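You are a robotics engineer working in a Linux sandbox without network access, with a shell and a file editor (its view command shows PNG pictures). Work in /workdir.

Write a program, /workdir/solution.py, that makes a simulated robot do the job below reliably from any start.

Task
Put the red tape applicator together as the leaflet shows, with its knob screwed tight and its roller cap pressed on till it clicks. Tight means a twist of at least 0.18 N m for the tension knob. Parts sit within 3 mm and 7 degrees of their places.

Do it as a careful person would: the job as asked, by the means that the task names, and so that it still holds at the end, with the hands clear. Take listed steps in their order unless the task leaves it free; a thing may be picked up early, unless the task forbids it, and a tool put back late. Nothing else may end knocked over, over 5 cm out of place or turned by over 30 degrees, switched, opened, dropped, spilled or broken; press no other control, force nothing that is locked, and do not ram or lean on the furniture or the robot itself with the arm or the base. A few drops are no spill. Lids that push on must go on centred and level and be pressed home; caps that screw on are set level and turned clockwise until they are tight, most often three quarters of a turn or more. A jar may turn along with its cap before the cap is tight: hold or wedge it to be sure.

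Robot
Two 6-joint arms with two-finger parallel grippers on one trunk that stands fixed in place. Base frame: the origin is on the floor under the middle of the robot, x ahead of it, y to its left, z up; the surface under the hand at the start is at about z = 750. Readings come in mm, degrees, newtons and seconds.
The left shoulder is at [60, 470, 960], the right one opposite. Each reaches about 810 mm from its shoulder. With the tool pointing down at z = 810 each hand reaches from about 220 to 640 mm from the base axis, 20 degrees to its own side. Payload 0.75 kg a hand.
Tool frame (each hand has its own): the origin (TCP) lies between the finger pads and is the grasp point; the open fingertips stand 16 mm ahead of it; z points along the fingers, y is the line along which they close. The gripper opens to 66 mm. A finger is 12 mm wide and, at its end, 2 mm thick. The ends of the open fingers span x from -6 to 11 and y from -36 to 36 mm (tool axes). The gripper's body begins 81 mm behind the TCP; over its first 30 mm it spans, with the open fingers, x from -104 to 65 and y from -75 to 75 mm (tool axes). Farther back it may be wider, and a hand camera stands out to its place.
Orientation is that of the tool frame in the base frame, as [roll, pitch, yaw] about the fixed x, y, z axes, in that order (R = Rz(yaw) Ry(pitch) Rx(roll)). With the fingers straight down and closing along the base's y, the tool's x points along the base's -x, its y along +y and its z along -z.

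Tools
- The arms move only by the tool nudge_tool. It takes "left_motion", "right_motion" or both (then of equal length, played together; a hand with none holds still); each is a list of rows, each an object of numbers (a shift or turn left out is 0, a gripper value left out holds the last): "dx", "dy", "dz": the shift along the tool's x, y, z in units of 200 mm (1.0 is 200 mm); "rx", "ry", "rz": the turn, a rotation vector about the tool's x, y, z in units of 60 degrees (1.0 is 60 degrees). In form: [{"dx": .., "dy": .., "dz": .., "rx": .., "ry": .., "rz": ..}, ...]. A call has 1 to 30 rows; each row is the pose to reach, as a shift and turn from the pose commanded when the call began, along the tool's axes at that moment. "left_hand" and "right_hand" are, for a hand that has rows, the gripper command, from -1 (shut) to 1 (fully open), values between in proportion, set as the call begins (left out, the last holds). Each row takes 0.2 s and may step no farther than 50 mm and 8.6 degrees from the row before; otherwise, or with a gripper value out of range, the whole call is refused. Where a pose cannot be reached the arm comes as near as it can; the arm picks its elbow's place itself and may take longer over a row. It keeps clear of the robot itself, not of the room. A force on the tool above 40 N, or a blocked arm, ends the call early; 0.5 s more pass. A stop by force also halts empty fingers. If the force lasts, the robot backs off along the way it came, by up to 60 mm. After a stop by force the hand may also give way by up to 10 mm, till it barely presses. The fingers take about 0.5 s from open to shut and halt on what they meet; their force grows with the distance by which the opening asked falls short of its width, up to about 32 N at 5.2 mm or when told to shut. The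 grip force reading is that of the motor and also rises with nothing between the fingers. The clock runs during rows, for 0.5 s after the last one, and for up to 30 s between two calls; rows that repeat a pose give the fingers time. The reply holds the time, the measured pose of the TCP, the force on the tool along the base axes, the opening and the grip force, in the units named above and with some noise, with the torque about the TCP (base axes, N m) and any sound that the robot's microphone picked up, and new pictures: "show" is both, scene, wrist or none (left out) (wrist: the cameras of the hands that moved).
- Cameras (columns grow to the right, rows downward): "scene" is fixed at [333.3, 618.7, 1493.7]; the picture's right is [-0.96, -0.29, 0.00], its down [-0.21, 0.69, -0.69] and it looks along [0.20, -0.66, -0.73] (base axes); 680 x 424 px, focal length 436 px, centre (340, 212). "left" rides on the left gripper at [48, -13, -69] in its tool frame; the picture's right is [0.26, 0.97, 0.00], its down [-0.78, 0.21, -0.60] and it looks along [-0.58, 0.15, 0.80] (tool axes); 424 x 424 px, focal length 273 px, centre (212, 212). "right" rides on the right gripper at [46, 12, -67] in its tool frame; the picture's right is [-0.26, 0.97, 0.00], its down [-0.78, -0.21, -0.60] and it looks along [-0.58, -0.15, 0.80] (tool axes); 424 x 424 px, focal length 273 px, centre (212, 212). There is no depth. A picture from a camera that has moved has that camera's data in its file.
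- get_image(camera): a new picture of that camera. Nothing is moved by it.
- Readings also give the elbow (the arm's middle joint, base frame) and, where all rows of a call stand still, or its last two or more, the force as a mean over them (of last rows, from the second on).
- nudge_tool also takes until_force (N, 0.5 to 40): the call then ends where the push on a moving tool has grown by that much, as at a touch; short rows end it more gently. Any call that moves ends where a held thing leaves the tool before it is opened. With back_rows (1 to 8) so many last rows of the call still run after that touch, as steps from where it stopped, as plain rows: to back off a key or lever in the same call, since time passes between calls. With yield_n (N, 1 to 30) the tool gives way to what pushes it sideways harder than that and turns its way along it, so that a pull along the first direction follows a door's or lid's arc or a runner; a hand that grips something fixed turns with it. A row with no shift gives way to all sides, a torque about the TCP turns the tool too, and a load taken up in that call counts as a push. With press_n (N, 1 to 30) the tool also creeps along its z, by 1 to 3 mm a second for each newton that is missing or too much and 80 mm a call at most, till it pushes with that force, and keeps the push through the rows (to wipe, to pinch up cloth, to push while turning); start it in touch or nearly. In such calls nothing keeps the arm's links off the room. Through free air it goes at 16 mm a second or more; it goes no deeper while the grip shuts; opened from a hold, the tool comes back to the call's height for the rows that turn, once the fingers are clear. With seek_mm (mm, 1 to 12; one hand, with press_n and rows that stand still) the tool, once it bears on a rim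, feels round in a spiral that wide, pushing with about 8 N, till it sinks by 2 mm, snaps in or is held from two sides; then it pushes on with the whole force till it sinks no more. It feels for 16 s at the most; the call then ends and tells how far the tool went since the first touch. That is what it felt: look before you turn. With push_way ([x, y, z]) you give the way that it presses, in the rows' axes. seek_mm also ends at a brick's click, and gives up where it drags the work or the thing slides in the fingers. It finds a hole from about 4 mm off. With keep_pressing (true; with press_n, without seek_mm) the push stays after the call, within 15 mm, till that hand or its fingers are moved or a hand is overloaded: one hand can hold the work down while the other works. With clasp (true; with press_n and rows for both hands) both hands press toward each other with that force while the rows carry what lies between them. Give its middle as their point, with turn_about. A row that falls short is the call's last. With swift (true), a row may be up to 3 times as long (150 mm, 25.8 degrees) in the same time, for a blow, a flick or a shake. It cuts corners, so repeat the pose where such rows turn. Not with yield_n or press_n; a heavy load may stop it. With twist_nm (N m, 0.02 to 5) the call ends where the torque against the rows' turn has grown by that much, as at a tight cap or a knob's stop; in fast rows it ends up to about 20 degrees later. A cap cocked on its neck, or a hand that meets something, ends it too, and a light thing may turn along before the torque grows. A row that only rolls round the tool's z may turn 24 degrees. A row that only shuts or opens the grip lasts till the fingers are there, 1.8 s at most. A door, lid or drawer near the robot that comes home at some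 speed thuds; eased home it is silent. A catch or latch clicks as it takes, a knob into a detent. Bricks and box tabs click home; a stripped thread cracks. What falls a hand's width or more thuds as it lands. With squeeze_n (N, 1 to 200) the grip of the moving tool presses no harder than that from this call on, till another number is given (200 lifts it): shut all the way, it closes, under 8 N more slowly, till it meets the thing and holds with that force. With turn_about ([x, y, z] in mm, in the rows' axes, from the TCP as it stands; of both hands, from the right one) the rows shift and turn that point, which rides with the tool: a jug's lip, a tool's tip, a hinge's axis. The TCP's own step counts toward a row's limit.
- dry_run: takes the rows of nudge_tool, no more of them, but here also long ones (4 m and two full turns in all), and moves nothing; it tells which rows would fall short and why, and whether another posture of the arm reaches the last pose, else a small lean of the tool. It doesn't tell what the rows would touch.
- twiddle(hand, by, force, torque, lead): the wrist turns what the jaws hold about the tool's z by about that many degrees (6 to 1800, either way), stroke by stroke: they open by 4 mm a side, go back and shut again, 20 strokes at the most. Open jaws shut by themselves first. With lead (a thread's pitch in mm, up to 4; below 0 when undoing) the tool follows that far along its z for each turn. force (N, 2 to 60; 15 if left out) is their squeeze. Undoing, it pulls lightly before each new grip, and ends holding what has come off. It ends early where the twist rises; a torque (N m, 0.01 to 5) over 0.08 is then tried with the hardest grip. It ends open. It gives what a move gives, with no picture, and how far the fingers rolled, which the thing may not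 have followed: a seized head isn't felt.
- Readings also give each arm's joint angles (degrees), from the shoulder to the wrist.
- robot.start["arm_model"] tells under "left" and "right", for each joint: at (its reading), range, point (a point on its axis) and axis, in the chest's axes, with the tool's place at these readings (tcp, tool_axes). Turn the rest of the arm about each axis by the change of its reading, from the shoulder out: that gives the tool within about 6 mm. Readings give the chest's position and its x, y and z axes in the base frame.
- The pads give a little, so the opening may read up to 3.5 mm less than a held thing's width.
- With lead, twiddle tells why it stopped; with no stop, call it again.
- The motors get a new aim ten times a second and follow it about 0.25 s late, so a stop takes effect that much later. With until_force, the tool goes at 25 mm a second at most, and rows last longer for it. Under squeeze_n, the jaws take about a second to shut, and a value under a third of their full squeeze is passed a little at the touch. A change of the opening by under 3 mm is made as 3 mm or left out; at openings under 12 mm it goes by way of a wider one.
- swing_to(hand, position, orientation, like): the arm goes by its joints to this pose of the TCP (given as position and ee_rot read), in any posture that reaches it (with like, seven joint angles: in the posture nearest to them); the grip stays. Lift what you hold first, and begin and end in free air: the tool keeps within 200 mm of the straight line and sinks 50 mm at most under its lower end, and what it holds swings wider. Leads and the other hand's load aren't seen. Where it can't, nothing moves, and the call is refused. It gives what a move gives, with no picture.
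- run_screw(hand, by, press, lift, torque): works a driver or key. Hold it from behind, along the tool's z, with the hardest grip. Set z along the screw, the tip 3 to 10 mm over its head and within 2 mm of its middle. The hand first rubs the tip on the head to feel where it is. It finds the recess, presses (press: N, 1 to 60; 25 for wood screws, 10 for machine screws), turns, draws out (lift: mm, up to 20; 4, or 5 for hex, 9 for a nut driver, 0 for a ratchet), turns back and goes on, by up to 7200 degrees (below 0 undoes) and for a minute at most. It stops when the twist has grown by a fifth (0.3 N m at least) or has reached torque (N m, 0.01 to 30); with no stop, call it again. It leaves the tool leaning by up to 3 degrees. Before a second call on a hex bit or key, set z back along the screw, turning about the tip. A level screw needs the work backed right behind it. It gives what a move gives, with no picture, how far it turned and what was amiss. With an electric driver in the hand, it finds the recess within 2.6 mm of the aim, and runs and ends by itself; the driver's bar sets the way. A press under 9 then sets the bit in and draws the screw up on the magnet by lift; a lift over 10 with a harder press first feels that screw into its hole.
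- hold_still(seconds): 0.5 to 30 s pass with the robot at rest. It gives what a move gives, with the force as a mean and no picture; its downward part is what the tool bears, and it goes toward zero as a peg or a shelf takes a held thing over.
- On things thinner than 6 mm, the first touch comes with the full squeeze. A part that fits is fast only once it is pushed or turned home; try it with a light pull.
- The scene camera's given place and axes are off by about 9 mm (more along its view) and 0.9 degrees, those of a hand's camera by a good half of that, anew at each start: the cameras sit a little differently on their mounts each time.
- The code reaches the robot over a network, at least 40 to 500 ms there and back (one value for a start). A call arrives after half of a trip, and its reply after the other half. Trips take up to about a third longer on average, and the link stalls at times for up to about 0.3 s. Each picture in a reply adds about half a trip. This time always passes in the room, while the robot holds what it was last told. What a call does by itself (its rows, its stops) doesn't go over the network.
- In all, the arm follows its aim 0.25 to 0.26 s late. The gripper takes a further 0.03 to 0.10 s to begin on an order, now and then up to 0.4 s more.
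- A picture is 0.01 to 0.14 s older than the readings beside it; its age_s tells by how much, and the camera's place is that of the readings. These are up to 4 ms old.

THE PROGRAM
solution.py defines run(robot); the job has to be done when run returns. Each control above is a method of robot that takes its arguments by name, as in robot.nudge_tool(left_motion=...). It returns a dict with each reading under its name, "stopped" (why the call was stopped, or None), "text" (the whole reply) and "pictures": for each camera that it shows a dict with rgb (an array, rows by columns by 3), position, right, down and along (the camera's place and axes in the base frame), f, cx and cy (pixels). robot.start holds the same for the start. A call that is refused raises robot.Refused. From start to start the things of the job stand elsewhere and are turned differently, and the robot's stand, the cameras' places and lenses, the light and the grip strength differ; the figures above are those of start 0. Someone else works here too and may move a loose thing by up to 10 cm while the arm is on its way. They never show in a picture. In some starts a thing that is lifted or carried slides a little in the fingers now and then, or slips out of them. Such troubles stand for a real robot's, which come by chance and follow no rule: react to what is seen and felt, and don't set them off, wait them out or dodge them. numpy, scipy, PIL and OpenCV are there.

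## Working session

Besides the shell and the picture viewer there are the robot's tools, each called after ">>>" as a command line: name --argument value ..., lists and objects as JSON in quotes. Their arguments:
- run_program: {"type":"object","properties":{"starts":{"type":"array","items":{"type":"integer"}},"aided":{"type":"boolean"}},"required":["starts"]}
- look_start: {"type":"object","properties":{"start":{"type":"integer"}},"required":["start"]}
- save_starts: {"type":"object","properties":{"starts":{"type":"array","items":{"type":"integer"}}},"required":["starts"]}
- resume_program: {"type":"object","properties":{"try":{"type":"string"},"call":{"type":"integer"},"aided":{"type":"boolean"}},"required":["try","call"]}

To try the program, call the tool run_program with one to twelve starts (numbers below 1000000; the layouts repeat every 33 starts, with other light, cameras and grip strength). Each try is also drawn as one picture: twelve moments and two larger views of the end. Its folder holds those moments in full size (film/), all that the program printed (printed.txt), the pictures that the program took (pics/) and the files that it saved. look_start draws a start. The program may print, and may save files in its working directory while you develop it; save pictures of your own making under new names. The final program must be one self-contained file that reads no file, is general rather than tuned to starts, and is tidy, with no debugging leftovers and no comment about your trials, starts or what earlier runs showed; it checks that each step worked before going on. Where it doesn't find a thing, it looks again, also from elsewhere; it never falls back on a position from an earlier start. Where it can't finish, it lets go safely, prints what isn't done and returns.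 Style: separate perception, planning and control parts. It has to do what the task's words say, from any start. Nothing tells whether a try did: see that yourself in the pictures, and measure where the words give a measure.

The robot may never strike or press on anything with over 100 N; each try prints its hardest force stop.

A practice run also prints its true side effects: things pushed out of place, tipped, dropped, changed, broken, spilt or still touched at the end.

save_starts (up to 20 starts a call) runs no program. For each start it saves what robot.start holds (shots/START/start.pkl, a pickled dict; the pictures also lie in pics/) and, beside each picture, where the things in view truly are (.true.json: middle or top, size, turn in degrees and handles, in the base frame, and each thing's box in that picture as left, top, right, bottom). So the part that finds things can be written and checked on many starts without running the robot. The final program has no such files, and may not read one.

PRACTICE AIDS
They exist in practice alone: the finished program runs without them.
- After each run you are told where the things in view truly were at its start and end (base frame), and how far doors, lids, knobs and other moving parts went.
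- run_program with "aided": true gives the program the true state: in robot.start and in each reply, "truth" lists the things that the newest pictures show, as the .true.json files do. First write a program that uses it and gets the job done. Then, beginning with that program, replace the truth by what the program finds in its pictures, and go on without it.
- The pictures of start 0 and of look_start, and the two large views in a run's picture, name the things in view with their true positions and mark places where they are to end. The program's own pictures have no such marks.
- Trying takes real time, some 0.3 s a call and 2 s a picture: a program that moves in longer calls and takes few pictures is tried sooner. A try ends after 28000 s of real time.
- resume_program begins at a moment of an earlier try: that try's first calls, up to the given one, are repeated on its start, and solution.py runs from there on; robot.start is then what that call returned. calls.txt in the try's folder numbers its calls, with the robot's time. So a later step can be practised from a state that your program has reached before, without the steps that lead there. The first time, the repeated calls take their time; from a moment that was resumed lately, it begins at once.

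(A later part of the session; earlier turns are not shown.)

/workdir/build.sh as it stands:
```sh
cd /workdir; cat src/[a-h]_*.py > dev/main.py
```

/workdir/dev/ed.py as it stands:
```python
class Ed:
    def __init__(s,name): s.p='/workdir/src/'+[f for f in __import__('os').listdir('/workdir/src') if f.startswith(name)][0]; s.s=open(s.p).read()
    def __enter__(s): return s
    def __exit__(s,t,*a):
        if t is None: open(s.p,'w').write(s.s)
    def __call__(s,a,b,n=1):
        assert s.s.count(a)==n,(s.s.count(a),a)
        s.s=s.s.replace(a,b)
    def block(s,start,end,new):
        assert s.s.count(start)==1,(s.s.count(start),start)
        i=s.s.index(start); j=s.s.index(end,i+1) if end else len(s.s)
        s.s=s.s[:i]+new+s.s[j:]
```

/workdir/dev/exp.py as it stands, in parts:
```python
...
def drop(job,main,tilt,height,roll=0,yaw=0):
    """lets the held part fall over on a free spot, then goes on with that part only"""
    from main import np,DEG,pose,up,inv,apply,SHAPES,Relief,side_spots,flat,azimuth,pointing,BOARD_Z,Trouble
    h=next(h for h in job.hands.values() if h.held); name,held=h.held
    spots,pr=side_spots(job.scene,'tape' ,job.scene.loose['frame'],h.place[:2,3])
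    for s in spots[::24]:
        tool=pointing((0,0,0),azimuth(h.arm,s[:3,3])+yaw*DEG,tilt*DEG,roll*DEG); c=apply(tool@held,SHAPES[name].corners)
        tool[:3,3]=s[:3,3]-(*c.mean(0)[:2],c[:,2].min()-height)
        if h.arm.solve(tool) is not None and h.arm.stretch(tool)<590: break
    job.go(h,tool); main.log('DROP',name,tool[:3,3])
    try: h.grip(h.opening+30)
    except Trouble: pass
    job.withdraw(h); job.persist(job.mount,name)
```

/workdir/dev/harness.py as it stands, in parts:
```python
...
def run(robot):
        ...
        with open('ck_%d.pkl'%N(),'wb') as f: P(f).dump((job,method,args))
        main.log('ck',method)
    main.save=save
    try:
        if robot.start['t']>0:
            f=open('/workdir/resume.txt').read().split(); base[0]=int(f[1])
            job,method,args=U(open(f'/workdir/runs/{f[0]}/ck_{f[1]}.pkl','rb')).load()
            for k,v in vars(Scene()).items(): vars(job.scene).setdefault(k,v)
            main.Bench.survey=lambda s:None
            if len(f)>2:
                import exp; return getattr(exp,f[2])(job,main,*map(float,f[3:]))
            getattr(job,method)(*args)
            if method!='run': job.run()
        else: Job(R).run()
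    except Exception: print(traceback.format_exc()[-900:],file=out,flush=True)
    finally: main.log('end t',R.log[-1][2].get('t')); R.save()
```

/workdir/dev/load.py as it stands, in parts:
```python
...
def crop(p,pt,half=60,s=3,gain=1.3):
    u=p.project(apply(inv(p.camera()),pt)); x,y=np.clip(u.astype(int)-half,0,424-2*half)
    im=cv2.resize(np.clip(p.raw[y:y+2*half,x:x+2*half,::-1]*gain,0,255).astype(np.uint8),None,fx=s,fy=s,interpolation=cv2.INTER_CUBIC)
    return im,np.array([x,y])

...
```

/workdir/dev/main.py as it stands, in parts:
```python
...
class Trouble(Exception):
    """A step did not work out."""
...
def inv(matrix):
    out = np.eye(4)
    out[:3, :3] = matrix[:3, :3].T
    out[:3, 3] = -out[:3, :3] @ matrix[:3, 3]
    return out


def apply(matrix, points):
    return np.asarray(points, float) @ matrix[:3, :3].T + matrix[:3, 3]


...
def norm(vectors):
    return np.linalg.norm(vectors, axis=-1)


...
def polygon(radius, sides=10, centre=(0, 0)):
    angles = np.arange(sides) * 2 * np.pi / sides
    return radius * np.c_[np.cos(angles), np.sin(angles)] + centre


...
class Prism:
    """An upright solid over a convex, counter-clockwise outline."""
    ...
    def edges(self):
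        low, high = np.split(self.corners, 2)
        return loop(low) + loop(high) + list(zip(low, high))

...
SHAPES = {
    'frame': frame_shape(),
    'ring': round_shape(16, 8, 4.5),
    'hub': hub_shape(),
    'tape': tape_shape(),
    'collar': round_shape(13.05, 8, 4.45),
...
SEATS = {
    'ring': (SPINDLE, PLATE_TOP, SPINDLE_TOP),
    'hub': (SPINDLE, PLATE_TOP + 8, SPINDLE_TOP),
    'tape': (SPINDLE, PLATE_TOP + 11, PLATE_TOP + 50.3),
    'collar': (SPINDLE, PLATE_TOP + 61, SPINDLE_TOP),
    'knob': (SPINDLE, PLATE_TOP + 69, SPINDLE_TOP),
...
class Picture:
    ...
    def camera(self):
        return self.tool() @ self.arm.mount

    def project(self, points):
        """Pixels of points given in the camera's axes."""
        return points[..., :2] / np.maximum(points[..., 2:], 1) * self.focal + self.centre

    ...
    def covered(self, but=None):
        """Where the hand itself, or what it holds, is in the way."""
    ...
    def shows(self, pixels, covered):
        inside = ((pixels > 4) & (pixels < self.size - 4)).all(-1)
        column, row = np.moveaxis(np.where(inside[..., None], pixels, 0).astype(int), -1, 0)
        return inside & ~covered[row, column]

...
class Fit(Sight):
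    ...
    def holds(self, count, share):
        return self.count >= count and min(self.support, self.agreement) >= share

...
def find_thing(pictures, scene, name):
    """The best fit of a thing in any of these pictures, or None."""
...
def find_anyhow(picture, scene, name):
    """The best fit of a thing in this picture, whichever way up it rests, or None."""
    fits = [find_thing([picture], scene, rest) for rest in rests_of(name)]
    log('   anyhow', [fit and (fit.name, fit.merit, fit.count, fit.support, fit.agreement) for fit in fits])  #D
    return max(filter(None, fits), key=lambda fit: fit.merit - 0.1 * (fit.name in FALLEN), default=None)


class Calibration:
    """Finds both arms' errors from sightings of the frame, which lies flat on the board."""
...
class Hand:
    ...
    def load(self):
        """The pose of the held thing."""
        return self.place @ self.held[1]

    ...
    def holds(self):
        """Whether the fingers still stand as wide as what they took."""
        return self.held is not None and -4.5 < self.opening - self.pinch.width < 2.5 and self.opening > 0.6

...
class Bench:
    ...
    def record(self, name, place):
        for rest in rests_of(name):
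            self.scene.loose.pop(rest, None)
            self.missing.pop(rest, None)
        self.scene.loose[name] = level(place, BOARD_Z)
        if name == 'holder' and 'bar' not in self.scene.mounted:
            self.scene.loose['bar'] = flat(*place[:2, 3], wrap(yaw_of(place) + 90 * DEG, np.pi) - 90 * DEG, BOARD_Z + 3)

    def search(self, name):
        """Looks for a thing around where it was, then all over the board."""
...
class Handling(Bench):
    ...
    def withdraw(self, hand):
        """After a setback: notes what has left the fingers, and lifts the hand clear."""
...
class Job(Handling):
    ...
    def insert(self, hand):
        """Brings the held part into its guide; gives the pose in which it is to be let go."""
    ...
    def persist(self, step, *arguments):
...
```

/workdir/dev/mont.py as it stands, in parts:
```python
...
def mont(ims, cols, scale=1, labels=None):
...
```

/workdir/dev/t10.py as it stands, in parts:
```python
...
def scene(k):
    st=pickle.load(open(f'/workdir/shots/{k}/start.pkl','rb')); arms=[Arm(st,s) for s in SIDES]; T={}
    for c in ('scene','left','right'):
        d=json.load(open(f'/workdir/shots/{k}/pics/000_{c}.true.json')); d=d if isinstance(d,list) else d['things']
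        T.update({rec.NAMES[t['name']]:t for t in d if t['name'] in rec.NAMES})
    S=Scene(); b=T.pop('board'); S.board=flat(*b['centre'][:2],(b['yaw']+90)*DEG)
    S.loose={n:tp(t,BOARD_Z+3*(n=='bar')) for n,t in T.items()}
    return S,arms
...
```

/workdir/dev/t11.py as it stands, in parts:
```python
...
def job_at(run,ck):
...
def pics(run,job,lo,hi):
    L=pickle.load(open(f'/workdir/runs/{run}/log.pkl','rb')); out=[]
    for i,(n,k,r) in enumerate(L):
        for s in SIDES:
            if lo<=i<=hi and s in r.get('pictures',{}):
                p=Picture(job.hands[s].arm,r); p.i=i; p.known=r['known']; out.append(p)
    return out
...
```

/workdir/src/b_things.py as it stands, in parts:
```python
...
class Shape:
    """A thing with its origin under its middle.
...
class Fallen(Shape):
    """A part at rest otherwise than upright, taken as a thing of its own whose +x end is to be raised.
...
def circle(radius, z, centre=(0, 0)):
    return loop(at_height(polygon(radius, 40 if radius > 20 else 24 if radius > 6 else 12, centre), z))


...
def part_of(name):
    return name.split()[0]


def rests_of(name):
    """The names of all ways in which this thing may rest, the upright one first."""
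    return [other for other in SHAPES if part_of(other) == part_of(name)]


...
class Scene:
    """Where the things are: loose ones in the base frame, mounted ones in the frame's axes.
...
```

>>> resume_program --try "032_start29" --call 141 --aided true

```text
start 29: the program ran to its end; ended at 477 s after 41 calls; force stops 0; side effects: none; picture: runs/033_start29/film.png
truly, at the start (base frame, mm): applicator frame middle [505.0, -62.0, 799.0], turned -124.0 degrees; brake ring middle [322.0, -15.0, 762.0], turned -86.0 degrees; tape hub middle [593.0, 112.0, 784.0], turned 148.0 degrees; parcel tape middle [386.0, 293.0, 782.0], turned -123.0 degrees; pressure collar middle [461.0, 131.0, 762.0], turned 133.0 degrees; press roller middle [358.0, -299.0, 785.0], turned 174.0 degrees; tear bar middle [515.0, -305.0, 792.0], turned -91.0 degrees; palm grip middle [548.0, -384.0, 779.0], turned 49.0 degrees; tension knob middle [323.0, 76.0, 766.0], turned 27.0 degrees; roller cap middle [371.0, -257.0, 765.0], turned 67.0 degrees; applicator board middle [459.0, -70.0, 754.0], turned -91.0 degrees; slotted holder middle [516.0, -305.0, 768.0], turned -91.0 degrees
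truly, at the end (base frame, mm): applicator frame middle [403.0, 18.0, 799.0], turned -119.0 degrees; tape hub middle [405.0, 46.0, 795.0], turned 150.0 degrees; parcel tape middle [386.0, 293.0, 782.0], turned -123.0 degrees; pressure collar middle [461.0, 131.0, 762.0], turned 133.0 degrees; press roller middle [358.0, -299.0, 785.0], turned 174.0 degrees; tear bar middle [515.0, -305.0, 792.0], turned -91.0 degrees; palm grip middle [548.0, -384.0, 779.0], turned 49.0 degrees; roller cap middle [371.0, -257.0, 765.0], turned 67.0 degrees; applicator board middle [459.0, -70.0, 754.0], turned -91.0 degrees; slotted holder middle [517.0, -305.0, 768.0], turned -91.0 degrees; applicator leaflet middle [813.0, 10.0, 883.0], turned -89.0 degrees
truly, parts that move: flat cup carton first short base flap turns from 90 (shut) to 0 (open) degrees: 0.1 at the start, 0.1 to 0.1 on the way, 0.1 at the end; used tissue carton first short base flap turns from 90 (shut) to 0 (open) degrees: -8.8 at the start, -8.8 to -8.8 on the way, -8.8 at the end; flat biscuit carton first short base flap turns from 90 (shut) to 0 (open) degrees: 0.1 at the start, 0.1 to 0.1 on the way, 0.1 at the end; used tissue carton second long base flap turns from 90 (shut) to 0 (open) degrees: -0 at the start, -0 to -0 on the way, -0 at the end; flat cup carton second long base flap turns from 90 (shut) to 0 (open) degrees: 0 at the start, 0 to 0 on the way, 0 at the end; flat sock carton second long base flap turns from 90 (shut) to 0 (open) degrees: -0 at the start, -0 to -0 on the way, -0 at the end; flat biscuit carton second long base flap turns from 90 (shut) to 0 (open) degrees: 0 at the start, 0 to 0 on the way, 0 at the end; flat tea carton first short base flap turns from 90 (shut) to 0 (open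) degrees: 0.1 at the start, 0.1 to 0.1 on the way, 0.1 at the end
```

```bash
cd /workdir; d=$(ls -d runs/* | tail -1); echo $d; cut -c1-200 $d/out.txt | grep -v settle
```

```text
runs/033_start29
145 DROP hub [451.5 255.5 852.6]
148 MOUNT hub
150    anyhow ((hub 3.92 206 1.00 0.99) None)
150   search hub [488.6 233.0 758.0] (hub [494.0 232.7 758.9] 14.01 None) T[489 235 758 y-166 t0]
150  take hub left tilt 0.00 price 0.33 [494.0 232.7 758.0]
153   seen hub ([493.9 233.4 758.2] 14.07 448 0.95 0.94) T[489 235 758 y-166 t0]
157   glance hub [0.6 0.0 0.1] 478 0.98 0.96
160   gripped [-1.0 0.6 -0.9] 20.70
162   in hand [0.0 -0.4 -0.0] [-0.5 0.0 0.2] 422 0.99 0.92 20.70
162 ck put_on
165   in hand [-0.1 -0.1 0.1] [0.0 0.0 -0.1] 417 0.98 0.91 20.70
165   seen frame ([407.9 16.4 758.6] -119.90 156 0.93 0.93) T[404 17 758 y-119 t0]
168   in hand [0.0 -0.0 0.0] [-0.0 -0.0 -0.0] 418 0.99 0.92 20.70
168   glance frame [0.1 0.4 -0.4] 70 1.00 0.96
168    guide [0.0 0.3 -0.4]
174   in hand [-0.0 -0.0 0.1] [-0.0 0.0 -0.0] 415 0.99 0.91 20.40
174    feel 0 (-1.51 -0.85 -10.28) (-7.10 8.40 -0.30)
176   lower 51.72 [0.1 -0.1 52.2] (1.80 -2.20 3.70)
177   lower -2 [0.9 -0.0 0.4] (-0.30 1.00 6.80)
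182   seen frame ([406.3 17.7 757.9] -119.22 364 0.95 0.93) T[403 18 758 y-119 t0]
182   after [0.6 -0.6 0.9 0.4 -0.2 -1.0] 363 0.99 0.97 T[405 46 769 y150 t0] T[403 18 758 y-119 t0]
182   sits True
182 end t 477.00
```

```bash
cd /workdir; cat >> dev/exp.py <<'E'
def one(job,main):
    """goes on with the next part only"""
    vars(job).setdefault('knob_twists',[])
    for h in job.hands.values(): job.withdraw(h)
    job.persist(job.mount,next(n for n in main.SEATS if n not in job.done))
E
echo "027_start16 161 one" > resume.txt
```

```text
(no output)
```

>>> resume_program --try "027_start16" --call 161 --aided true

```text
start 16: the program ran to its end; ended at 525 s after 68 calls; force stops 0; side effects: none; picture: runs/034_start16/film.png
truly, at the start (base frame, mm): applicator frame middle [560.0, -52.0, 799.0], turned -174.0 degrees; brake ring middle [324.0, 19.0, 762.0], turned 171.0 degrees; tape hub middle [539.0, 166.0, 784.0], turned 17.0 degrees; parcel tape middle [402.0, 278.0, 782.0], turned 39.0 degrees; pressure collar middle [436.0, -65.0, 762.0], turned -27.0 degrees; press roller middle [603.0, -284.0, 785.0], turned 78.0 degrees; tear bar middle [515.0, -310.0, 792.0], turned -90.0 degrees; palm grip middle [587.0, -199.0, 779.0], turned -175.0 degrees; tension knob middle [357.0, -61.0, 766.0], turned 101.0 degrees; roller cap middle [328.0, -233.0, 765.0], turned 162.0 degrees; slotted holder middle [517.0, -310.0, 768.0], turned -90.0 degrees; applicator board middle [457.0, -75.0, 754.0], turned -90.0 degrees
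truly, at the end (base frame, mm): applicator frame middle [356.0, -23.0, 799.0], turned -85.0 degrees; tape hub middle [342.0, 1.0, 795.0], turned 96.0 degrees; parcel tape middle [402.0, 278.0, 782.0], turned 39.0 degrees; pressure collar middle [436.0, -65.0, 762.0], turned -27.0 degrees; press roller middle [603.0, -284.0, 785.0], turned 78.0 degrees; tear bar middle [515.0, -310.0, 792.0], turned -90.0 degrees; palm grip middle [587.0, -199.0, 779.0], turned -175.0 degrees; tension knob middle [383.0, 116.0, 766.0], turned 132.0 degrees; roller cap middle [328.0, -233.0, 765.0], turned 162.0 degrees; applicator board middle [457.0, -75.0, 754.0], turned -90.0 degrees; slotted holder middle [517.0, -310.0, 768.0], turned -90.0 degrees
truly, parts that move: flat cup carton first short base flap turns from 90 (shut) to 0 (open) degrees: 0.1 at the start, 0.1 to 0.1 on the way, 0.1 at the end; used tissue carton first short base flap turns from 90 (shut) to 0 (open) degrees: -8.8 at the start, -8.8 to -8.8 on the way, -8.8 at the end; flat biscuit carton first short base flap turns from 90 (shut) to 0 (open) degrees: 0.1 at the start, 0.1 to 0.1 on the way, 0.1 at the end; used tissue carton second long base flap turns from 90 (shut) to 0 (open) degrees: -0 at the start, -0 to -0 on the way, -0 at the end; flat cup carton second long base flap turns from 90 (shut) to 0 (open) degrees: 0 at the start, 0 to 0 on the way, 0 at the end; flat sock carton second long base flap turns from 90 (shut) to 0 (open) degrees: -0 at the start, -0 to -0 on the way, -0 at the end; flat biscuit carton second long base flap turns from 90 (shut) to 0 (open) degrees: 0 at the start, 0 to 0 on the way, 0 at the end; flat tea carton first short base flap turns from 90 (shut) to 0 (open) degrees: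 0.1 at the start, 0.1 to 0.1 on the way, 0.1 at the end
```

```bash
cd /workdir; d=$(ls -d runs/* | tail -1); echo $d; cut -c1-200 $d/out.txt | grep -v settle
```

```text
runs/034_start16
162 MOUNT hub
165    anyhow ((hub 1.65 118 0.63 0.16) (hub on its side 3.55 186 0.96 0.83))
165   search hub [324.7 -26.4 758.0] (hub on its side [359.8 -36.6 762.7] -71.01 None) T[365 -47 725 y41 t115]
165  take hub on its side right tilt 35.00 price 19.48 [359.8 -36.6 758.0]
167   seen hub on its side ([360.0 -36.6 761.8] -70.96 197 0.96 0.92) None
172   glance hub on its side [2.1 -1.1 4.0] 302 0.82 0.76
176   gripped [1.5 -0.2 1.0] 20.70
178   in hand [-1.6 -1.9 0.4] [0.9 1.3 -1.1] 322 0.88 0.80 20.70
183   in hand [0.4 -0.1 0.1] [-0.2 -0.4 0.2] 322 0.78 0.75 20.70
188   set down [0.8 -0.2 -0.6]
195    anyhow ((hub 3.71 232 0.99 0.91) None)
195   search hub on its side [340.8 179.8 758.0] (hub [324.0 149.0 759.2] 14.41 None) None
195  take hub left tilt 0.00 price 0.11 [324.0 149.0 758.0]
198   seen hub ([322.9 148.4 758.3] 14.32 428 0.98 0.95) T[328 144 758 y103 t0]
202   glance hub [0.5 0.3 0.3] 438 0.96 0.95
206   gripped [-1.4 1.8 -1.3] 20.70
208   in hand [0.7 3.3 -1.0] [2.0 -0.2 11.0] 379 0.87 0.54 20.30
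208 ck put_on
211   in hand [-0.8 -1.9 -2.6] [-0.0 0.1 0.0] 358 1.00 0.96 20.30
211   seen frame ([351.6 -14.4 757.5] -84.60 172 0.87 0.88) T[354 -21 758 y-85 t0]
214   in hand [-0.0 0.0 -0.1] [-0.0 0.0 0.1] 359 0.94 0.90 20.30
214   glance frame [0.1 -0.4 0.4] 79 0.93 0.91
214    guide [-0.0 -0.5 0.4]
221   in hand [-0.1 -0.1 -0.2] [-0.0 0.0 -0.1] 360 0.99 0.93 20.30
221    feel 0 (0.47 -0.64 -7.15) (0.80 0.60 3.00)
223   lower 52.55 [0.5 -0.8 53.7] (-0.60 -0.40 3.40)
224   lower -2 [1.8 0.9 1.0] (1.80 -2.20 5.30)
229   seen frame ([353.1 -17.8 758.5] -84.09 349 0.80 0.83) T[356 -23 758 y-85 t0]
229   after [-0.0 -0.8 1.3 0.5 -0.0 0.6] 387 0.97 0.97 T[342 1 769 y96 t0] T[356 -23 758 y-85 t0]
229   sits True
229 end t 525.30
```

```bash
cd /workdir; sed -i 's/    job.withdraw(h); job.persist(job.mount,name)/    vars(job).setdefault("knob_twists",[])\n    for g in job.hands.values(): job.withdraw(g)\n    job.persist(job.mount,name)/' dev/exp.py; echo "032_start29 367 drop 45 30" > resume.txt; cat > dev/l.sh <<'E'
d=$(ls -d /workdir/runs/* | tail -1); echo $d; cut -c1-${2:-170} $d/out.txt | grep -v -E "settle|brace|tight|guide|lower|  turn|  knob \[|press" | head -${1:-50}
E
```

```text
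(no output)
```

>>> resume_program --try "032_start29" --call 367 --aided true

```text
start 29: the program ran to its end; ended at 1116 s after 68 calls; force stops 0; side effects: none; picture: runs/035_start29/film.png
truly, at the start (base frame, mm): applicator frame middle [505.0, -62.0, 799.0], turned -124.0 degrees; brake ring middle [322.0, -15.0, 762.0], turned -86.0 degrees; tape hub middle [593.0, 112.0, 784.0], turned 148.0 degrees; parcel tape middle [386.0, 293.0, 782.0], turned -123.0 degrees; pressure collar middle [461.0, 131.0, 762.0], turned 133.0 degrees; press roller middle [358.0, -299.0, 785.0], turned 174.0 degrees; tear bar middle [515.0, -305.0, 792.0], turned -91.0 degrees; palm grip middle [548.0, -384.0, 779.0], turned 49.0 degrees; tension knob middle [323.0, 76.0, 766.0], turned 27.0 degrees; roller cap middle [371.0, -257.0, 765.0], turned 67.0 degrees; applicator board middle [459.0, -70.0, 754.0], turned -91.0 degrees; slotted holder middle [516.0, -305.0, 768.0], turned -91.0 degrees
truly, at the end (base frame, mm): applicator frame middle [424.0, 15.0, 799.0], turned -128.0 degrees; tape hub middle [430.0, 42.0, 795.0], turned 143.0 degrees; parcel tape middle [429.0, 42.0, 796.0], turned -160.0 degrees; pressure collar middle [430.0, 42.0, 826.0], turned 130.0 degrees; press roller middle [397.0, -37.0, 788.0], turned -102.0 degrees; tear bar middle [515.0, -306.0, 792.0], turned -91.0 degrees; palm grip middle [548.0, -384.0, 779.0], turned 49.0 degrees; tension knob middle [431.0, 42.0, 838.0], turned 3.0 degrees; roller cap middle [371.0, -258.0, 765.0], turned 67.0 degrees; applicator board middle [460.0, -70.0, 754.0], turned -91.0 degrees; slotted holder middle [517.0, -306.0, 768.0], turned -91.0 degrees; marker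 pen middle [605.0, 425.0, 759.0], turned 7.0 degrees; new tape roll middle [605.0, 515.0, 774.0], turned -90.0 degrees; applicator leaflet middle [813.0, 10.0, 883.0], turned -89.0 degrees
```

```bash
cd /workdir; sh dev/l.sh; echo "032_start29 400 drop 50 30" > resume.txt
```

```text
/workdir/runs/035_start29
371 DROP roller [354.8 149.4 831.4]
374 MOUNT roller
378    anyhow (None (roller on its side 3.86 77 1.00 1.00))
378   search roller [368.5 177.9 758.0] (roller on its side [354.5 140.9 756.0] 65.49 None) T[350 142 754 y156 t90]
379  take roller on its side right tilt 35.00 price 8.97 [354.5 140.9 758.0]
383   seen roller on its side ([356.3 142.1 756.9] 65.48 141 0.99 0.94) None
389   glance roller on its side [-0.1 0.5 -1.0] 121 0.97 0.95
392   gripped [0.4 2.2 -0.4] 20.70
394   in hand [-0.2 -0.0 -0.5] [-0.9 -0.1 -0.5] 122 0.97 0.89 20.70
398   in hand [0.0 0.1 -0.0] [0.1 0.0 -0.1] 123 0.96 0.86 20.70
401   set down [-0.0 -0.6 -0.9]
406    anyhow ((roller 3.56 45 0.99 0.84) None)
406   search roller on its side [340.0 -100.6 758.0] (roller [333.5 -88.5 756.8] -0.00 None) None
406  take roller right tilt 0.00 price 0.00 [333.5 -88.5 758.0]
408   seen roller ([334.3 -89.2 756.7] 0.40 112 1.00 0.98) T[330 -89 758 y-113 t0]
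413   glance roller [-0.1 0.4 -0.8] 145 1.00 0.97
415   gripped [0.4 -0.4 0.6] 20.70
417   in hand [-0.6 -0.3 -0.1] [-0.1 0.2 -0.7] 126 0.97 0.88 20.70
417 ck put_on
419   in hand [0.0 0.1 -0.0] [0.0 0.0 0.1] 126 1.00 0.83 20.70
419   seen frame ([427.3 13.8 757.4] -128.50 280 0.87 0.81) T[423 14 758 y-128 t0]
422   in hand [0.1 0.1 -0.0] [0.2 -0.1 -0.1] 126 0.73 0.64 20.70
422   glance frame [0.1 -0.3 0.3] 269 0.86 0.79
427   in hand [0.1 0.0 -0.0] [0.0 -0.1 -0.0] 126 0.89 0.75 20.70
427    feel 0 (0.04 -0.49 -8.48) (0.90 2.70 2.40)
435   seen frame ([428.1 14.4 758.4] -128.46 336 0.75 0.68) T[424 15 758 y-128 t0]
435   after [0.4 -0.9 0.7 -2.0 -1.2 -0.4] 77 0.90 0.90 T[397 -37 761 y-102 t0] T[424 15 758 y-128 t0]
435   sits True
435 end t 1115.70
```

>>> resume_program --try "032_start29" --call 400 --aided true

```text
start 29: the program ran to its end; ended at 1332 s after 124 calls; force stops 0; side effects: none; picture: runs/036_start29/film.png
truly, at the start (base frame, mm): applicator frame middle [505.0, -62.0, 799.0], turned -124.0 degrees; brake ring middle [322.0, -15.0, 762.0], turned -86.0 degrees; tape hub middle [593.0, 112.0, 784.0], turned 148.0 degrees; parcel tape middle [386.0, 293.0, 782.0], turned -123.0 degrees; pressure collar middle [461.0, 131.0, 762.0], turned 133.0 degrees; press roller middle [358.0, -299.0, 785.0], turned 174.0 degrees; tear bar middle [515.0, -305.0, 792.0], turned -91.0 degrees; palm grip middle [548.0, -384.0, 779.0], turned 49.0 degrees; tension knob middle [323.0, 76.0, 766.0], turned 27.0 degrees; roller cap middle [371.0, -257.0, 765.0], turned 67.0 degrees; applicator board middle [459.0, -70.0, 754.0], turned -91.0 degrees; slotted holder middle [516.0, -305.0, 768.0], turned -91.0 degrees
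truly, at the end (base frame, mm): applicator frame middle [424.0, 15.0, 799.0], turned -128.0 degrees; tape hub middle [430.0, 42.0, 795.0], turned 143.0 degrees; parcel tape middle [429.0, 42.0, 796.0], turned -160.0 degrees; pressure collar middle [430.0, 42.0, 826.0], turned 130.0 degrees; press roller middle [397.0, -37.0, 788.0], turned -155.0 degrees; tear bar middle [515.0, -306.0, 792.0], turned -91.0 degrees; palm grip middle [548.0, -384.0, 779.0], turned 49.0 degrees; tension knob middle [431.0, 42.0, 838.0], turned 3.0 degrees; roller cap middle [345.0, 125.0, 767.0], turned -140.0 degrees; applicator board middle [460.0, -70.0, 754.0], turned -91.0 degrees; slotted holder middle [517.0, -306.0, 768.0], turned -91.0 degrees
truly, parts that move: flat cup carton first short base flap turns from 90 (shut) to 0 (open) degrees: 0.1 at the start, 0.1 to 0.1 on the way, 0.1 at the end; flat tea carton first short base flap turns from 90 (shut) to 0 (open) degrees: 0.1 at the start, 0.1 to 0.1 on the way, 0.1 at the end; flat cup carton second long base flap turns from 90 (shut) to 0 (open) degrees: 0 at the start, 0 to 0 on the way, 0 at the end
Setback: the cap is not where it was seen.
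Setback: the cap is not where it was seen.
Setback: the cap is not where it was seen.
Setback: the cap is not where it was seen.
Setback: the cap is not where it was seen.
Setback: the cap is not where it was seen.
Setback: the cap is not where it was seen.
```

```bash
cd /workdir; sh dev/l.sh
```

```text
/workdir/runs/036_start29
404 DROP cap [356.6 153.3 809.2]
407 MOUNT cap
411    anyhow ((cap 3.49 38 0.91 0.87) (cap on its side 2.66 45 0.69 0.56) (cap on its head 3.39 38 0.87 0.84))
411   search cap [362.2 166.0 758.0] (cap [349.5 125.2 758.0] 0.00 None) T[345 125 755 y-140 t141]
411  take cap left tilt 14.00 price 2.70 [349.5 125.2 758.0]
413   seen cap None T[345 125 755 y-140 t141]
415    anyhow ((cap 2.96 37 0.70 0.70) None (cap on its head 2.87 37 0.68 0.68))
415   search cap [349.5 125.2 758.0] (cap [348.4 121.6 757.8] -0.00 None) T[345 125 755 y-140 t141]
415  take cap left tilt 14.00 price 2.70 [348.4 121.6 758.0]
417   seen cap None T[345 125 755 y-140 t141]
419    anyhow ((cap 2.96 37 0.70 0.70) (cap on its side 2.53 46 0.68 0.50) (cap on its head 2.96 37 0.70 0.70))
419   search cap [348.4 121.6 758.0] (cap [348.6 121.2 757.9] -0.00 None) T[345 125 755 y-140 t141]
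419  take cap left tilt 14.00 price 2.70 [348.6 121.2 758.0]
421   seen cap None T[345 125 755 y-140 t141]
423    anyhow ((cap 2.97 37 0.70 0.70) (cap on its side 2.44 40 0.63 0.47) (cap on its head 2.97 37 0.70 0.70))
423   search cap [348.6 121.2 758.0] (cap [348.5 121.4 757.8] -0.00 None) T[345 125 755 y-140 t141]
423  take cap left tilt 14.00 price 2.70 [348.5 121.4 758.0]
425   seen cap None T[345 125 755 y-140 t141]
427    anyhow ((cap 2.97 37 0.70 0.70) (cap on its side 2.36 40 0.60 0.45) (cap on its head 2.88 37 0.68 0.68))
427   search cap [348.5 121.4 758.0] (cap [348.6 121.5 757.8] -0.00 None) T[345 125 755 y-140 t141]
427 SETBACK the cap is not where it was seen
427 ck run
428 MOUNT cap
428  take cap left tilt 14.00 price 2.70 [348.6 121.5 758.0]
430   seen cap None T[345 125 755 y-140 t141]
432    anyhow ((cap 2.96 37 0.70 0.70) (cap on its side 2.33 46 0.55 0.46) (cap on its head 2.96 37 0.70 0.70))
432   search cap [348.6 121.5 758.0] (cap [348.4 121.5 757.8] -0.00 None) T[345 125 755 y-140 t141]
432  take cap left tilt 14.00 price 2.70 [348.4 121.5 758.0]
434   seen cap None T[345 125 755 y-140 t141]
436    anyhow ((cap 2.87 37 0.68 0.68) (cap on its side 2.45 40 0.60 0.50) (cap on its head 2.96 37 0.70 0.70))
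436   search cap [348.4 121.5 758.0] (cap [348.8 121.4 758.0] -0.00 None) T[345 125 755 y-140 t141]
436  take cap left tilt 14.00 price 2.70 [348.8 121.4 758.0]
438   seen cap None T[345 125 755 y-140 t141]
440    anyhow ((cap 2.98 37 0.70 0.70) (cap on its side 2.55 46 0.65 0.52) (cap on its head 2.97 37 0.70 0.70))
440   search cap [348.8 121.4 758.0] (cap [348.5 121.4 757.8] -0.00 None) T[345 125 755 y-140 t141]
440  take cap left tilt 14.00 price 2.70 [348.5 121.4 758.0]
442   seen cap None T[345 125 755 y-140 t141]
444    anyhow ((cap 2.96 37 0.70 0.70) (cap on its side 2.36 46 0.59 0.46) (cap on its head 2.96 37 0.70 0.70))
444   search cap [348.5 121.4 758.0] (cap [348.5 121.3 757.8] -0.00 None) T[345 125 755 y-140 t141]
444 SETBACK the cap is not where it was seen
444 ck run
444 MOUNT cap
444  take cap left tilt 14.00 price 2.70 [348.5 121.3 758.0]
446   seen cap None T[345 125 755 y-140 t141]
448    anyhow ((cap 2.97 37 0.70 0.70) (cap on its side 2.33 46 0.55 0.46) (cap on its head 2.96 37 0.70 0.70))
448   search cap [348.5 121.3 758.0] (cap [348.7 121.4 757.7] -0.00 None) T[345 125 755 y-140 t141]
448  take cap left tilt 14.00 price 2.70 [348.7 121.4 758.0]
450   seen cap None T[345 125 755 y-140 t141]
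452    anyhow ((cap 2.97 37 0.70 0.70) (cap on its side 2.44 40 0.63 0.47) (cap on its head 2.96 37 0.70 0.70))
452   search cap [348.7 121.4 758.0] (cap [348.6 121.5 757.9] -0.00 None) T[345 125 755 y-140 t141]
```

```bash
cd /workdir; cat > dev/t53.py <<'E'
from t11 import *
main.log=lambda *a:None
run=sys.argv[1]; job=job_at(sys.argv[2],int(sys.argv[3])); pt=np.array(list(map(float,sys.argv[4].split(',')))); half=float(sys.argv[5]); lo,hi=map(int,sys.argv[6:8])
ims=[]
for p in pics(run,job,lo,hi):
    q=apply(inv(p.camera()),pt); u=p.project(q)
    if q[2]>0 and p.shows(u,p.covered()&False):
        im,_=crop(p,pt,min(int(half*p.focal/norm(q)),200),1,1.3); ims.append(cv2.resize(im,(300,300),interpolation=cv2.INTER_CUBIC))
cv2.imwrite('/workdir/v/a.jpg',mont(ims[:8],4))
E
cd dev; OMP_NUM_THREADS=1 python3 t53.py 036_start29 032_start29 400 349,123,766 22 1 16; cp ../v/a.jpg ../v/b.jpg;  OMP_NUM_THREADS=1 python3 t53.py 032_start29 032_start29 400 375,-258,766 22 385 400; python3 -c "
import cv2,numpy as np
cv2.imwrite('/workdir/v/a.jpg',np.vstack([cv2.imread('/workdir/v/b.jpg')[:300],cv2.imread('/workdir/v/a.jpg')[:300]]))"
```

```text
(no output)
```

View /workdir/v/a.jpg

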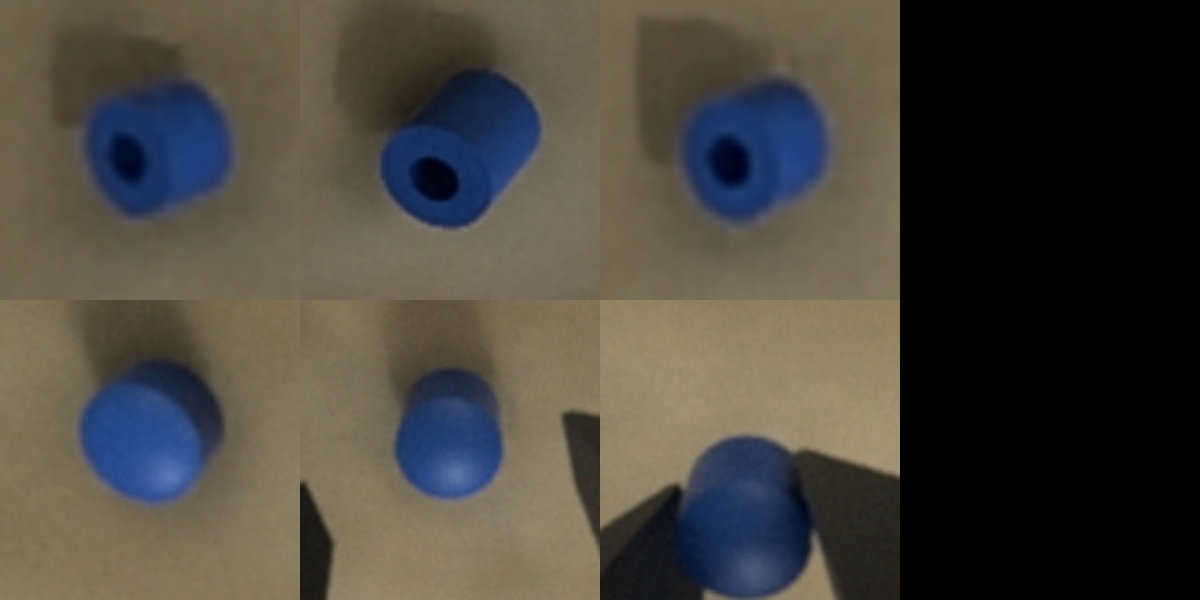

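```bash
cd /workdir; cat > dev/e5.py <<'E'
import sys; sys.path.insert(0,'/workdir/dev')
from ed import Ed
with Ed('b') as r:
    r("circle(radius, 0) + circle(radius, height) + circle(bore, height)","circle(radius, 0) + circle(radius, height) + circle(bore, 0) + circle(bore, height)")
    r("body.edges() + circle(4.25, 16), period=30)","body.edges() + circle(4.25, 16) + circle(4.25, 0) + circle(10, 0), period=30)")
    r("""    solids = [Prism(polygon(7.5, 24), 0, 11.9), Prism(polygon(5.3, 24), 0, 14)]
    return Shape(solids, circle(7.5, 0) + circle(7.5, 11.9), [""","""    solids = [Prism(polygon(7.5, 24), 0, 11.9), Prism(polygon(5.3, 24), 0, 14)]
    return Shape(solids, circle(7.5, 0) + circle(7.5, 11.9) + circle(3, 0), [""")
    r("circle(40.7, 48) + circle(37.9, 48)","circle(40.7, 48) + circle(37.9, 48)")
    r("""    'cap on its head':""","""    'cap on its rim': Fallen(SHAPES['cap'], (0, 0, 141), 360, (55, 65)),
    'cap on its head':""")
with Ed('e') as r:
    r("""        ('cap on its head',""","""        ('cap on its rim', (0, 0, 6), 15),
        ('cap on its head',""")
with Ed('d') as r:
    r.block("def find_anyhow(","class Calibration:",'''def find_anyhow(picture, scene, name):
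    """The fit of a thing in whichever rest explains most of this picture's edges, or None."""
    fits = [find_thing([picture], scene, rest) for rest in rests_of(name)]
    log('   anyhow', [fit and (fit.name[-4:], fit.merit, fit.count, fit.support, fit.agreement) for fit in fits])  #D
    return max(filter(None, fits), key=lambda fit: fit.count * np.exp(2 * fit.merit), default=None)


''')
with Ed('g') as r:
    r("self.scene, self.calibration, self.missing = Scene(), Calibration(self.arms), {}","self.scene, self.calibration, self.missing, self.dropped = Scene(), Calibration(self.arms), {}, set()")
    r("""        if not fit.holds(40, 0.7 if name == 'frame' else 0.85):
""","""        if part_of(name) in self.dropped:
            fit = find_anyhow(picture, self.scene, name)
        elif not fit.holds(40, 0.7 if name == 'frame' else 0.85):
""")
    r("""        self.record(name, place)
        return place""","""        self.record(fit.name, place)
        return place""")
    r("""            if found is None:
                if self.search(seen).name != seen:
                    break
                continue
""","""            if found is None:
                self.search(seen)
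            if name not in self.scene.loose:
                raise Trouble(f'the {part_of(name)} rests otherwise than it seemed')
            if found is None:
                continue
""")
    r("""                self.missing[hand.held[0]] = hand.load()
            hand.held = None""","""                self.missing[hand.held[0]] = hand.load()
                self.dropped |= {part_of(hand.held[0])} & set(SEATS)
            hand.held = None""")
E
python3 dev/e5.py && sh build.sh; sed -i "s/            main.Bench.survey=lambda s:None/            main.Bench.survey=lambda s:None; vars(job).setdefault('dropped',set()); vars(job).setdefault('knob_twists',[])/" dev/harness.py; cp dev/harness.py solution.py
```

```text
(no output)
```

>>> resume_program --try "032_start29" --call 400 --aided true

```text
start 29: the program ran to its end; ended at 1246 s after 93 calls; force stops 0; side effects: none; picture: runs/037_start29/film.png
truly, at the start (base frame, mm): applicator frame middle [505.0, -62.0, 799.0], turned -124.0 degrees; brake ring middle [322.0, -15.0, 762.0], turned -86.0 degrees; tape hub middle [593.0, 112.0, 784.0], turned 148.0 degrees; parcel tape middle [386.0, 293.0, 782.0], turned -123.0 degrees; pressure collar middle [461.0, 131.0, 762.0], turned 133.0 degrees; press roller middle [358.0, -299.0, 785.0], turned 174.0 degrees; tear bar middle [515.0, -305.0, 792.0], turned -91.0 degrees; palm grip middle [548.0, -384.0, 779.0], turned 49.0 degrees; tension knob middle [323.0, 76.0, 766.0], turned 27.0 degrees; roller cap middle [371.0, -257.0, 765.0], turned 67.0 degrees; applicator board middle [459.0, -70.0, 754.0], turned -91.0 degrees; slotted holder middle [516.0, -305.0, 768.0], turned -91.0 degrees
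truly, at the end (base frame, mm): applicator frame middle [424.0, 15.0, 799.0], turned -128.0 degrees; tape hub middle [430.0, 42.0, 795.0], turned 143.0 degrees; parcel tape middle [429.0, 42.0, 796.0], turned -160.0 degrees; pressure collar middle [431.0, 42.0, 826.0], turned 130.0 degrees; press roller middle [397.0, -37.0, 788.0], turned -155.0 degrees; palm grip middle [548.0, -384.0, 779.0], turned 49.0 degrees; tension knob middle [431.0, 42.0, 838.0], turned 3.0 degrees; roller cap middle [397.0, -37.0, 822.0], turned 122.0 degrees; applicator board middle [460.0, -70.0, 754.0], turned -91.0 degrees; slotted holder middle [517.0, -306.0, 768.0], turned -91.0 degrees; applicator leaflet middle [813.0, 10.0, 883.0], turned -89.0 degrees; marker pen middle [605.0, 425.0, 759.0], turned 7.0 degrees; new tape roll middle [605.0, 515.0, 774.0], turned -90.0 degrees
truly, parts that move: flat cup carton first short base flap turns from 90 (shut) to 0 (open) degrees: 0.1 at the start, 0.1 to 0.1 on the way, 0.1 at the end; flat tea carton first short base flap turns from 90 (shut) to 0 (open) degrees: 0.1 at the start, 0.1 to 0.1 on the way, 0.1 at the end
```

```bash
cd /workdir; sh dev/l.sh
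```

```text
/workdir/runs/037_start29
404 DROP cap [356.6 153.3 809.2]
407 MOUNT cap
411    anyhow ((cap 3.92 36 1.00 1.00) (side 2.73 58 0.70 0.60) ( rim 2.38 55 0.59 0.55) (head 3.91 48 1.00 1.00))
411   search cap [361.9 167.8 758.0] (cap on its head [349.0 142.7 757.9] 0.00 None) T[345 143 758 y-154 t180]
412  take cap on its head right tilt 35.00 price 8.10 [349.0 142.7 758.0]
417    anyhow ((cap 3.86 52 1.00 0.98) (side 2.69 53 0.71 0.57) None (head 3.82 64 1.00 0.98))
417   seen cap on its head ([350.2 143.5 757.7] -0.01 64 1.00 0.98) None
423   glance cap on its head [-0.1 -0.1 0.1] 79 0.96 0.97
425   gripped [1.0 0.5 1.8] 14.10
427   in hand [0.2 -0.3 -0.4] [-0.4 -0.2 -0.9] 59 0.96 0.98 14.10
431   in hand [-0.0 0.1 0.0] [0.0 -0.0 -0.0] 59 0.99 0.83 14.10
433   set down [0.7 0.9 -0.2]
439    anyhow ((cap 2.74 37 0.62 0.62) (side 3.35 55 0.85 0.84) ( rim 2.27 55 0.57 0.51) (head 2.52 49 0.65 0.51))
439   search cap on its head [320.7 -119.1 758.0] (cap on its side [317.7 -107.8 758.2] 104.76 None) None
439  take cap on its side right tilt 28.00 price 8.14 [317.7 -107.8 758.0]
441    anyhow ((cap 2.71 36 0.61 0.61) (side 3.53 60 0.92 0.88) ( rim 2.24 55 0.58 0.47) (head 2.37 48 0.58 0.46))
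441   seen cap on its side ([317.8 -109.7 758.3] -71.75 60 0.92 0.88) None
441  take cap on its side right tilt 35.00 price 6.58 [317.9 -109.7 758.0]
443    anyhow ((cap 3.08 50 0.80 0.68) (side 3.76 50 0.97 0.96) None (head 2.87 64 0.77 0.59))
443   seen cap on its side ([317.6 -109.3 756.5] -74.46 50 0.97 0.96) None
448   glance cap on its side [0.2 0.2 -1.0] 66 0.94 0.92
452   gripped [-0.3 0.5 0.9] 14.10
454   in hand [-0.1 -0.2 -0.3] [-1.3 -0.2 -1.8] 41 0.96 0.88 14.10
458   in hand [0.1 0.1 0.2] [0.1 -0.0 0.0] 41 0.97 0.98 14.10
460   set down [0.7 1.8 -0.7]
466    anyhow ((cap 3.87 37 1.00 1.00) (side 2.55 58 0.63 0.55) ( rim 2.36 55 0.73 0.49) (head 3.49 49 1.00 0.82))
466   search cap on its side [320.7 -98.2 758.0] (cap [318.4 -88.8 757.7] -0.00 None) None
466  take cap right tilt 0.00 price 0.27 [318.4 -88.8 758.0]
468    anyhow ((cap 3.88 56 1.00 1.00) None None (head 3.50 68 1.00 0.82))
468   seen cap ([318.7 -89.6 757.4] -1.35 56 1.00 1.00) T[315 -89 758 y131 t0]
472   glance cap [0.1 0.1 -0.8] 80 0.92 0.93
474   gripped [1.2 -0.2 -0.2] 13.70
476   in hand [0.4 0.0 0.0] [0.1 -0.2 0.6] 39 1.00 0.92 13.70
476 ck put_on
479   in hand [0.2 1.1 0.1] [0.9 0.1 -1.1] 40 0.89 0.88 13.70
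479   seen frame ([428.2 14.3 757.4] -128.36 341 0.88 0.83) T[424 15 758 y-128 t0]
482   in hand [0.2 -1.1 -0.0] [0.4 0.2 -1.5] 42 1.00 0.95 13.70
482   glance frame [-0.1 -0.2 1.0] 331 0.84 0.75
486   in hand [0.1 -0.0 0.0] [0.0 0.1 0.0] 41 1.00 0.93 13.70
486    feel 0 (-0.50 -0.33 -6.11) (0.00 0.00 3.90)
488    heard snap
493   seen frame ([428.3 14.3 757.6] -128.41 374 0.86 0.83) T[424 15 758 y-128 t0]
493   after [-0.6 -0.1 3.3 0.2 0.3 -0.7] 61 0.95 0.90 T[397 -37 815 y122 t0] T[424 15 758 y-128 t0]
493   sits True
493 end t 1246.10
```

```bash
cd /workdir; echo "032_start29 460 drop 10 30 35" > resume.txt
```

```text
(no output)
```

>>> resume_program --try "032_start29" --call 460 --aided true

```text
start 29: the program ran to its end; ended at 1164 s after 3 calls; force stops 0; side effects: hd grip is still touched; picture: runs/038_start29/film.png
truly, at the start (base frame, mm): applicator frame middle [505.0, -62.0, 799.0], turned -124.0 degrees; brake ring middle [322.0, -15.0, 762.0], turned -86.0 degrees; tape hub middle [593.0, 112.0, 784.0], turned 148.0 degrees; parcel tape middle [386.0, 293.0, 782.0], turned -123.0 degrees; pressure collar middle [461.0, 131.0, 762.0], turned 133.0 degrees; press roller middle [358.0, -299.0, 785.0], turned 174.0 degrees; tear bar middle [515.0, -305.0, 792.0], turned -91.0 degrees; palm grip middle [548.0, -384.0, 779.0], turned 49.0 degrees; tension knob middle [323.0, 76.0, 766.0], turned 27.0 degrees; roller cap middle [371.0, -257.0, 765.0], turned 67.0 degrees; applicator board middle [459.0, -70.0, 754.0], turned -91.0 degrees; slotted holder middle [516.0, -305.0, 768.0], turned -91.0 degrees
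truly, at the end (base frame, mm): applicator frame middle [424.0, 15.0, 799.0], turned -128.0 degrees; tape hub middle [431.0, 42.0, 795.0], turned 143.0 degrees; parcel tape middle [430.0, 42.0, 796.0], turned -160.0 degrees; press roller middle [397.0, -37.0, 788.0], turned -155.0 degrees; palm grip middle [295.0, 50.0, 869.0], turned 72.0 degrees; tension knob middle [431.0, 42.0, 838.0], turned 4.0 degrees; applicator board middle [460.0, -70.0, 754.0], turned -91.0 degrees; marker pen middle [605.0, 425.0, 759.0], turned 7.0 degrees; new tape roll middle [605.0, 515.0, 774.0], turned -90.0 degrees; slotted holder middle [517.0, -306.0, 768.0], turned -91.0 degrees
truly, parts that move: flat cup carton first short base flap turns from 90 (shut) to 0 (open) degrees: 0.1 at the start, 0.1 to 0.1 on the way, 0.1 at the end; flat tea carton first short base flap turns from 90 (shut) to 0 (open) degrees: 0.1 at the start, 0.1 to 0.1 on the way, 0.1 at the end; flat cup carton second long base flap turns from 90 (shut) to 0 (open) degrees: 0 at the start, 0 to 0 on the way, 0 at the end; flat sock carton second long base flap turns from 90 (shut) to 0 (open) degrees: -0 at the start, -0 to -0 on the way, -0 at the end; flat tea carton second long base flap turns from 90 (shut) to 0 (open) degrees: -0 at the start, -0 to -0 on the way, -0 at the end; flat biscuit carton second long base flap turns from 90 (shut) to 0 (open) degrees: 0 at the start, 0 to 0 on the way, 0 at the end; flat biscuit carton first short base flap turns from 90 (shut) to 0 (open) degrees: 0.1 at the start, 0.1 to 0.1 on the way, 0.1 at the end; flat sock carton first long base flap turns from 90 (shut) to 0 (open) degrees: 0 at the start, 0 to 0 on the way, 0 at the end
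```

```bash
cd /workdir; sh dev/l.sh; echo "032_start29 242 drop 65 40" > resume.txt
```

```text
/workdir/runs/038_start29
Traceback (most recent call last):
  File "solution.py", line 35, in run
    import exp; return getattr(exp,f[2])(job,main,*map(float,f[3:]))
                       ~~~~~~~~~~~~~~~~~^^^^^^^^^^^^^^^^^^^^^^^^^^^^
  File "/workdir/dev/exp.py", line 54, in drop
    job.go(h,tool); main.log('DROP',name,tool[:3,3])
    ~~~~~~^^^^^^^^
  File "/workdir/dev/main.py", line 1594, in go
    hand.travel(goal, Relief(self.scene))
    ~~~~~~~~~~~^^^^^^^^^^^^^^^^^^^^^^^^^^
  File "/workdir/dev/main.py", line 1543, in travel
    self.slide(goal, 20)
    ~~~~~~~~~~^^^^^^^^^^
  File "/workdir/dev/main.py", line 1491, in slide
    path.append(self.reach(between(start, goal, share), path[-1]))
                ~~~~~~~~~~^^^^^^^^^^^^^^^^^^^^^^^^^^^^^^^^^^^^^^^
  File "/workdir/dev/main.py", line 1471, in reach
    raise Trouble('a pose is out of reach')
main.Trouble: a pose is out of reach

463 end t 1164.00
```

>>> resume_program --try "032_start29" --call 242 --aided true

```text
start 29: the program ran to its end; ended at 1051 s after 164 calls; force stops 0; side effects: none; picture: runs/039_start29/film.png
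truly, at the start (base frame, mm): applicator frame middle [505.0, -62.0, 799.0], turned -124.0 degrees; brake ring middle [322.0, -15.0, 762.0], turned -86.0 degrees; tape hub middle [593.0, 112.0, 784.0], turned 148.0 degrees; parcel tape middle [386.0, 293.0, 782.0], turned -123.0 degrees; pressure collar middle [461.0, 131.0, 762.0], turned 133.0 degrees; press roller middle [358.0, -299.0, 785.0], turned 174.0 degrees; tear bar middle [515.0, -305.0, 792.0], turned -91.0 degrees; palm grip middle [548.0, -384.0, 779.0], turned 49.0 degrees; tension knob middle [323.0, 76.0, 766.0], turned 27.0 degrees; roller cap middle [371.0, -257.0, 765.0], turned 67.0 degrees; applicator board middle [459.0, -70.0, 754.0], turned -91.0 degrees; slotted holder middle [516.0, -305.0, 768.0], turned -91.0 degrees
truly, at the end (base frame, mm): applicator frame middle [427.0, 20.0, 799.0], turned -124.0 degrees; tape hub middle [432.0, 48.0, 795.0], turned 147.0 degrees; parcel tape middle [431.0, 48.0, 796.0], turned -156.0 degrees; press roller middle [358.0, -299.0, 785.0], turned 174.0 degrees; tear bar middle [516.0, -305.0, 792.0], turned -91.0 degrees; palm grip middle [548.0, -384.0, 779.0], turned 49.0 degrees; tension knob middle [432.0, 48.0, 838.0], turned 4.0 degrees; roller cap middle [372.0, -257.0, 765.0], turned 67.0 degrees; applicator board middle [460.0, -70.0, 754.0], turned -91.0 degrees; slotted holder middle [517.0, -305.0, 768.0], turned -91.0 degrees; applicator leaflet middle [813.0, 10.0, 883.0], turned -89.0 degrees
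```

```bash
cd /workdir; sh dev/l.sh
```

```text
/workdir/runs/039_start29
244 DROP knob [349.9 267.0 823.3]
250 MOUNT knob
254    anyhow ((knob 3.75 65 0.98 0.98) None (head 3.23 90 0.98 0.72))
254   search knob [367.5 254.6 758.0] (knob [376.1 251.9 756.9] 9.67 None) T[371 253 758 y39 t0]
254  take knob left tilt 0.00 price 0.54 [376.1 251.9 758.0]
256    anyhow ((knob 3.37 148 1.00 0.91) None (head 2.72 196 0.99 0.57))
256   seen knob ([376.3 252.2 757.5] 8.33 148 1.00 0.91) T[371 253 758 y39 t0]
260   glance knob [0.1 -0.1 -0.6] 171 1.00 0.94
262   gripped [-1.1 -0.7 -1.2] 30.00
264   in hand [-0.1 -0.2 -0.5] [-0.2 0.1 0.3] 161 1.00 0.82 30.00
268   seen frame ([412.0 16.7 758.4] -115.91 379 0.81 0.76) T[408 17 758 y-115 t0]
279 ck put_on
282   in hand [0.1 0.0 0.2] [0.0 -0.0 -0.0] 161 0.94 0.80 29.60
282   seen frame ([414.1 19.8 758.1] -114.31 121 0.96 0.96) T[410 20 758 y-114 t0]
285   in hand [-0.3 0.0 0.1] [0.1 0.1 -0.2] 163 0.90 0.77 29.60
285   glance frame [0.7 0.0 -0.5] 85 0.98 0.98
291   in hand [-0.0 0.1 0.2] [0.1 -0.0 0.0] 162 0.95 0.75 29.60
291    feel 0 (1.45 -1.05 0.20) (5.00 -4.00 11.40)
294   in hand [0.0 0.0 0.0] [0.0 0.0 -0.2] 163 0.90 0.77 29.60
294   glance frame [1.0 0.1 -0.2] 86 0.98 0.97
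299   in hand [0.1 0.0 0.2] [0.1 -0.0 0.0] 163 0.96 0.80 29.60
299    feel 0 (-0.05 1.14 -2.96) (0.10 1.00 7.70)
384    stopped: stopped in row 17 (left hand): the torque grew by the amount asked; the commanded pose is now the measured one
406   seen frame ([432.2 20.0 757.5] -124.16 146 0.99 0.94) T[427 20 758 y-124 t0]
406   after [-0.2 -0.3 0.9 0.4 -0.1 13.0] 132 0.97 0.87 T[432 48 830 y4 t0] T[427 20 758 y-124 t0]
406   sits True
406 end t 1050.20
```

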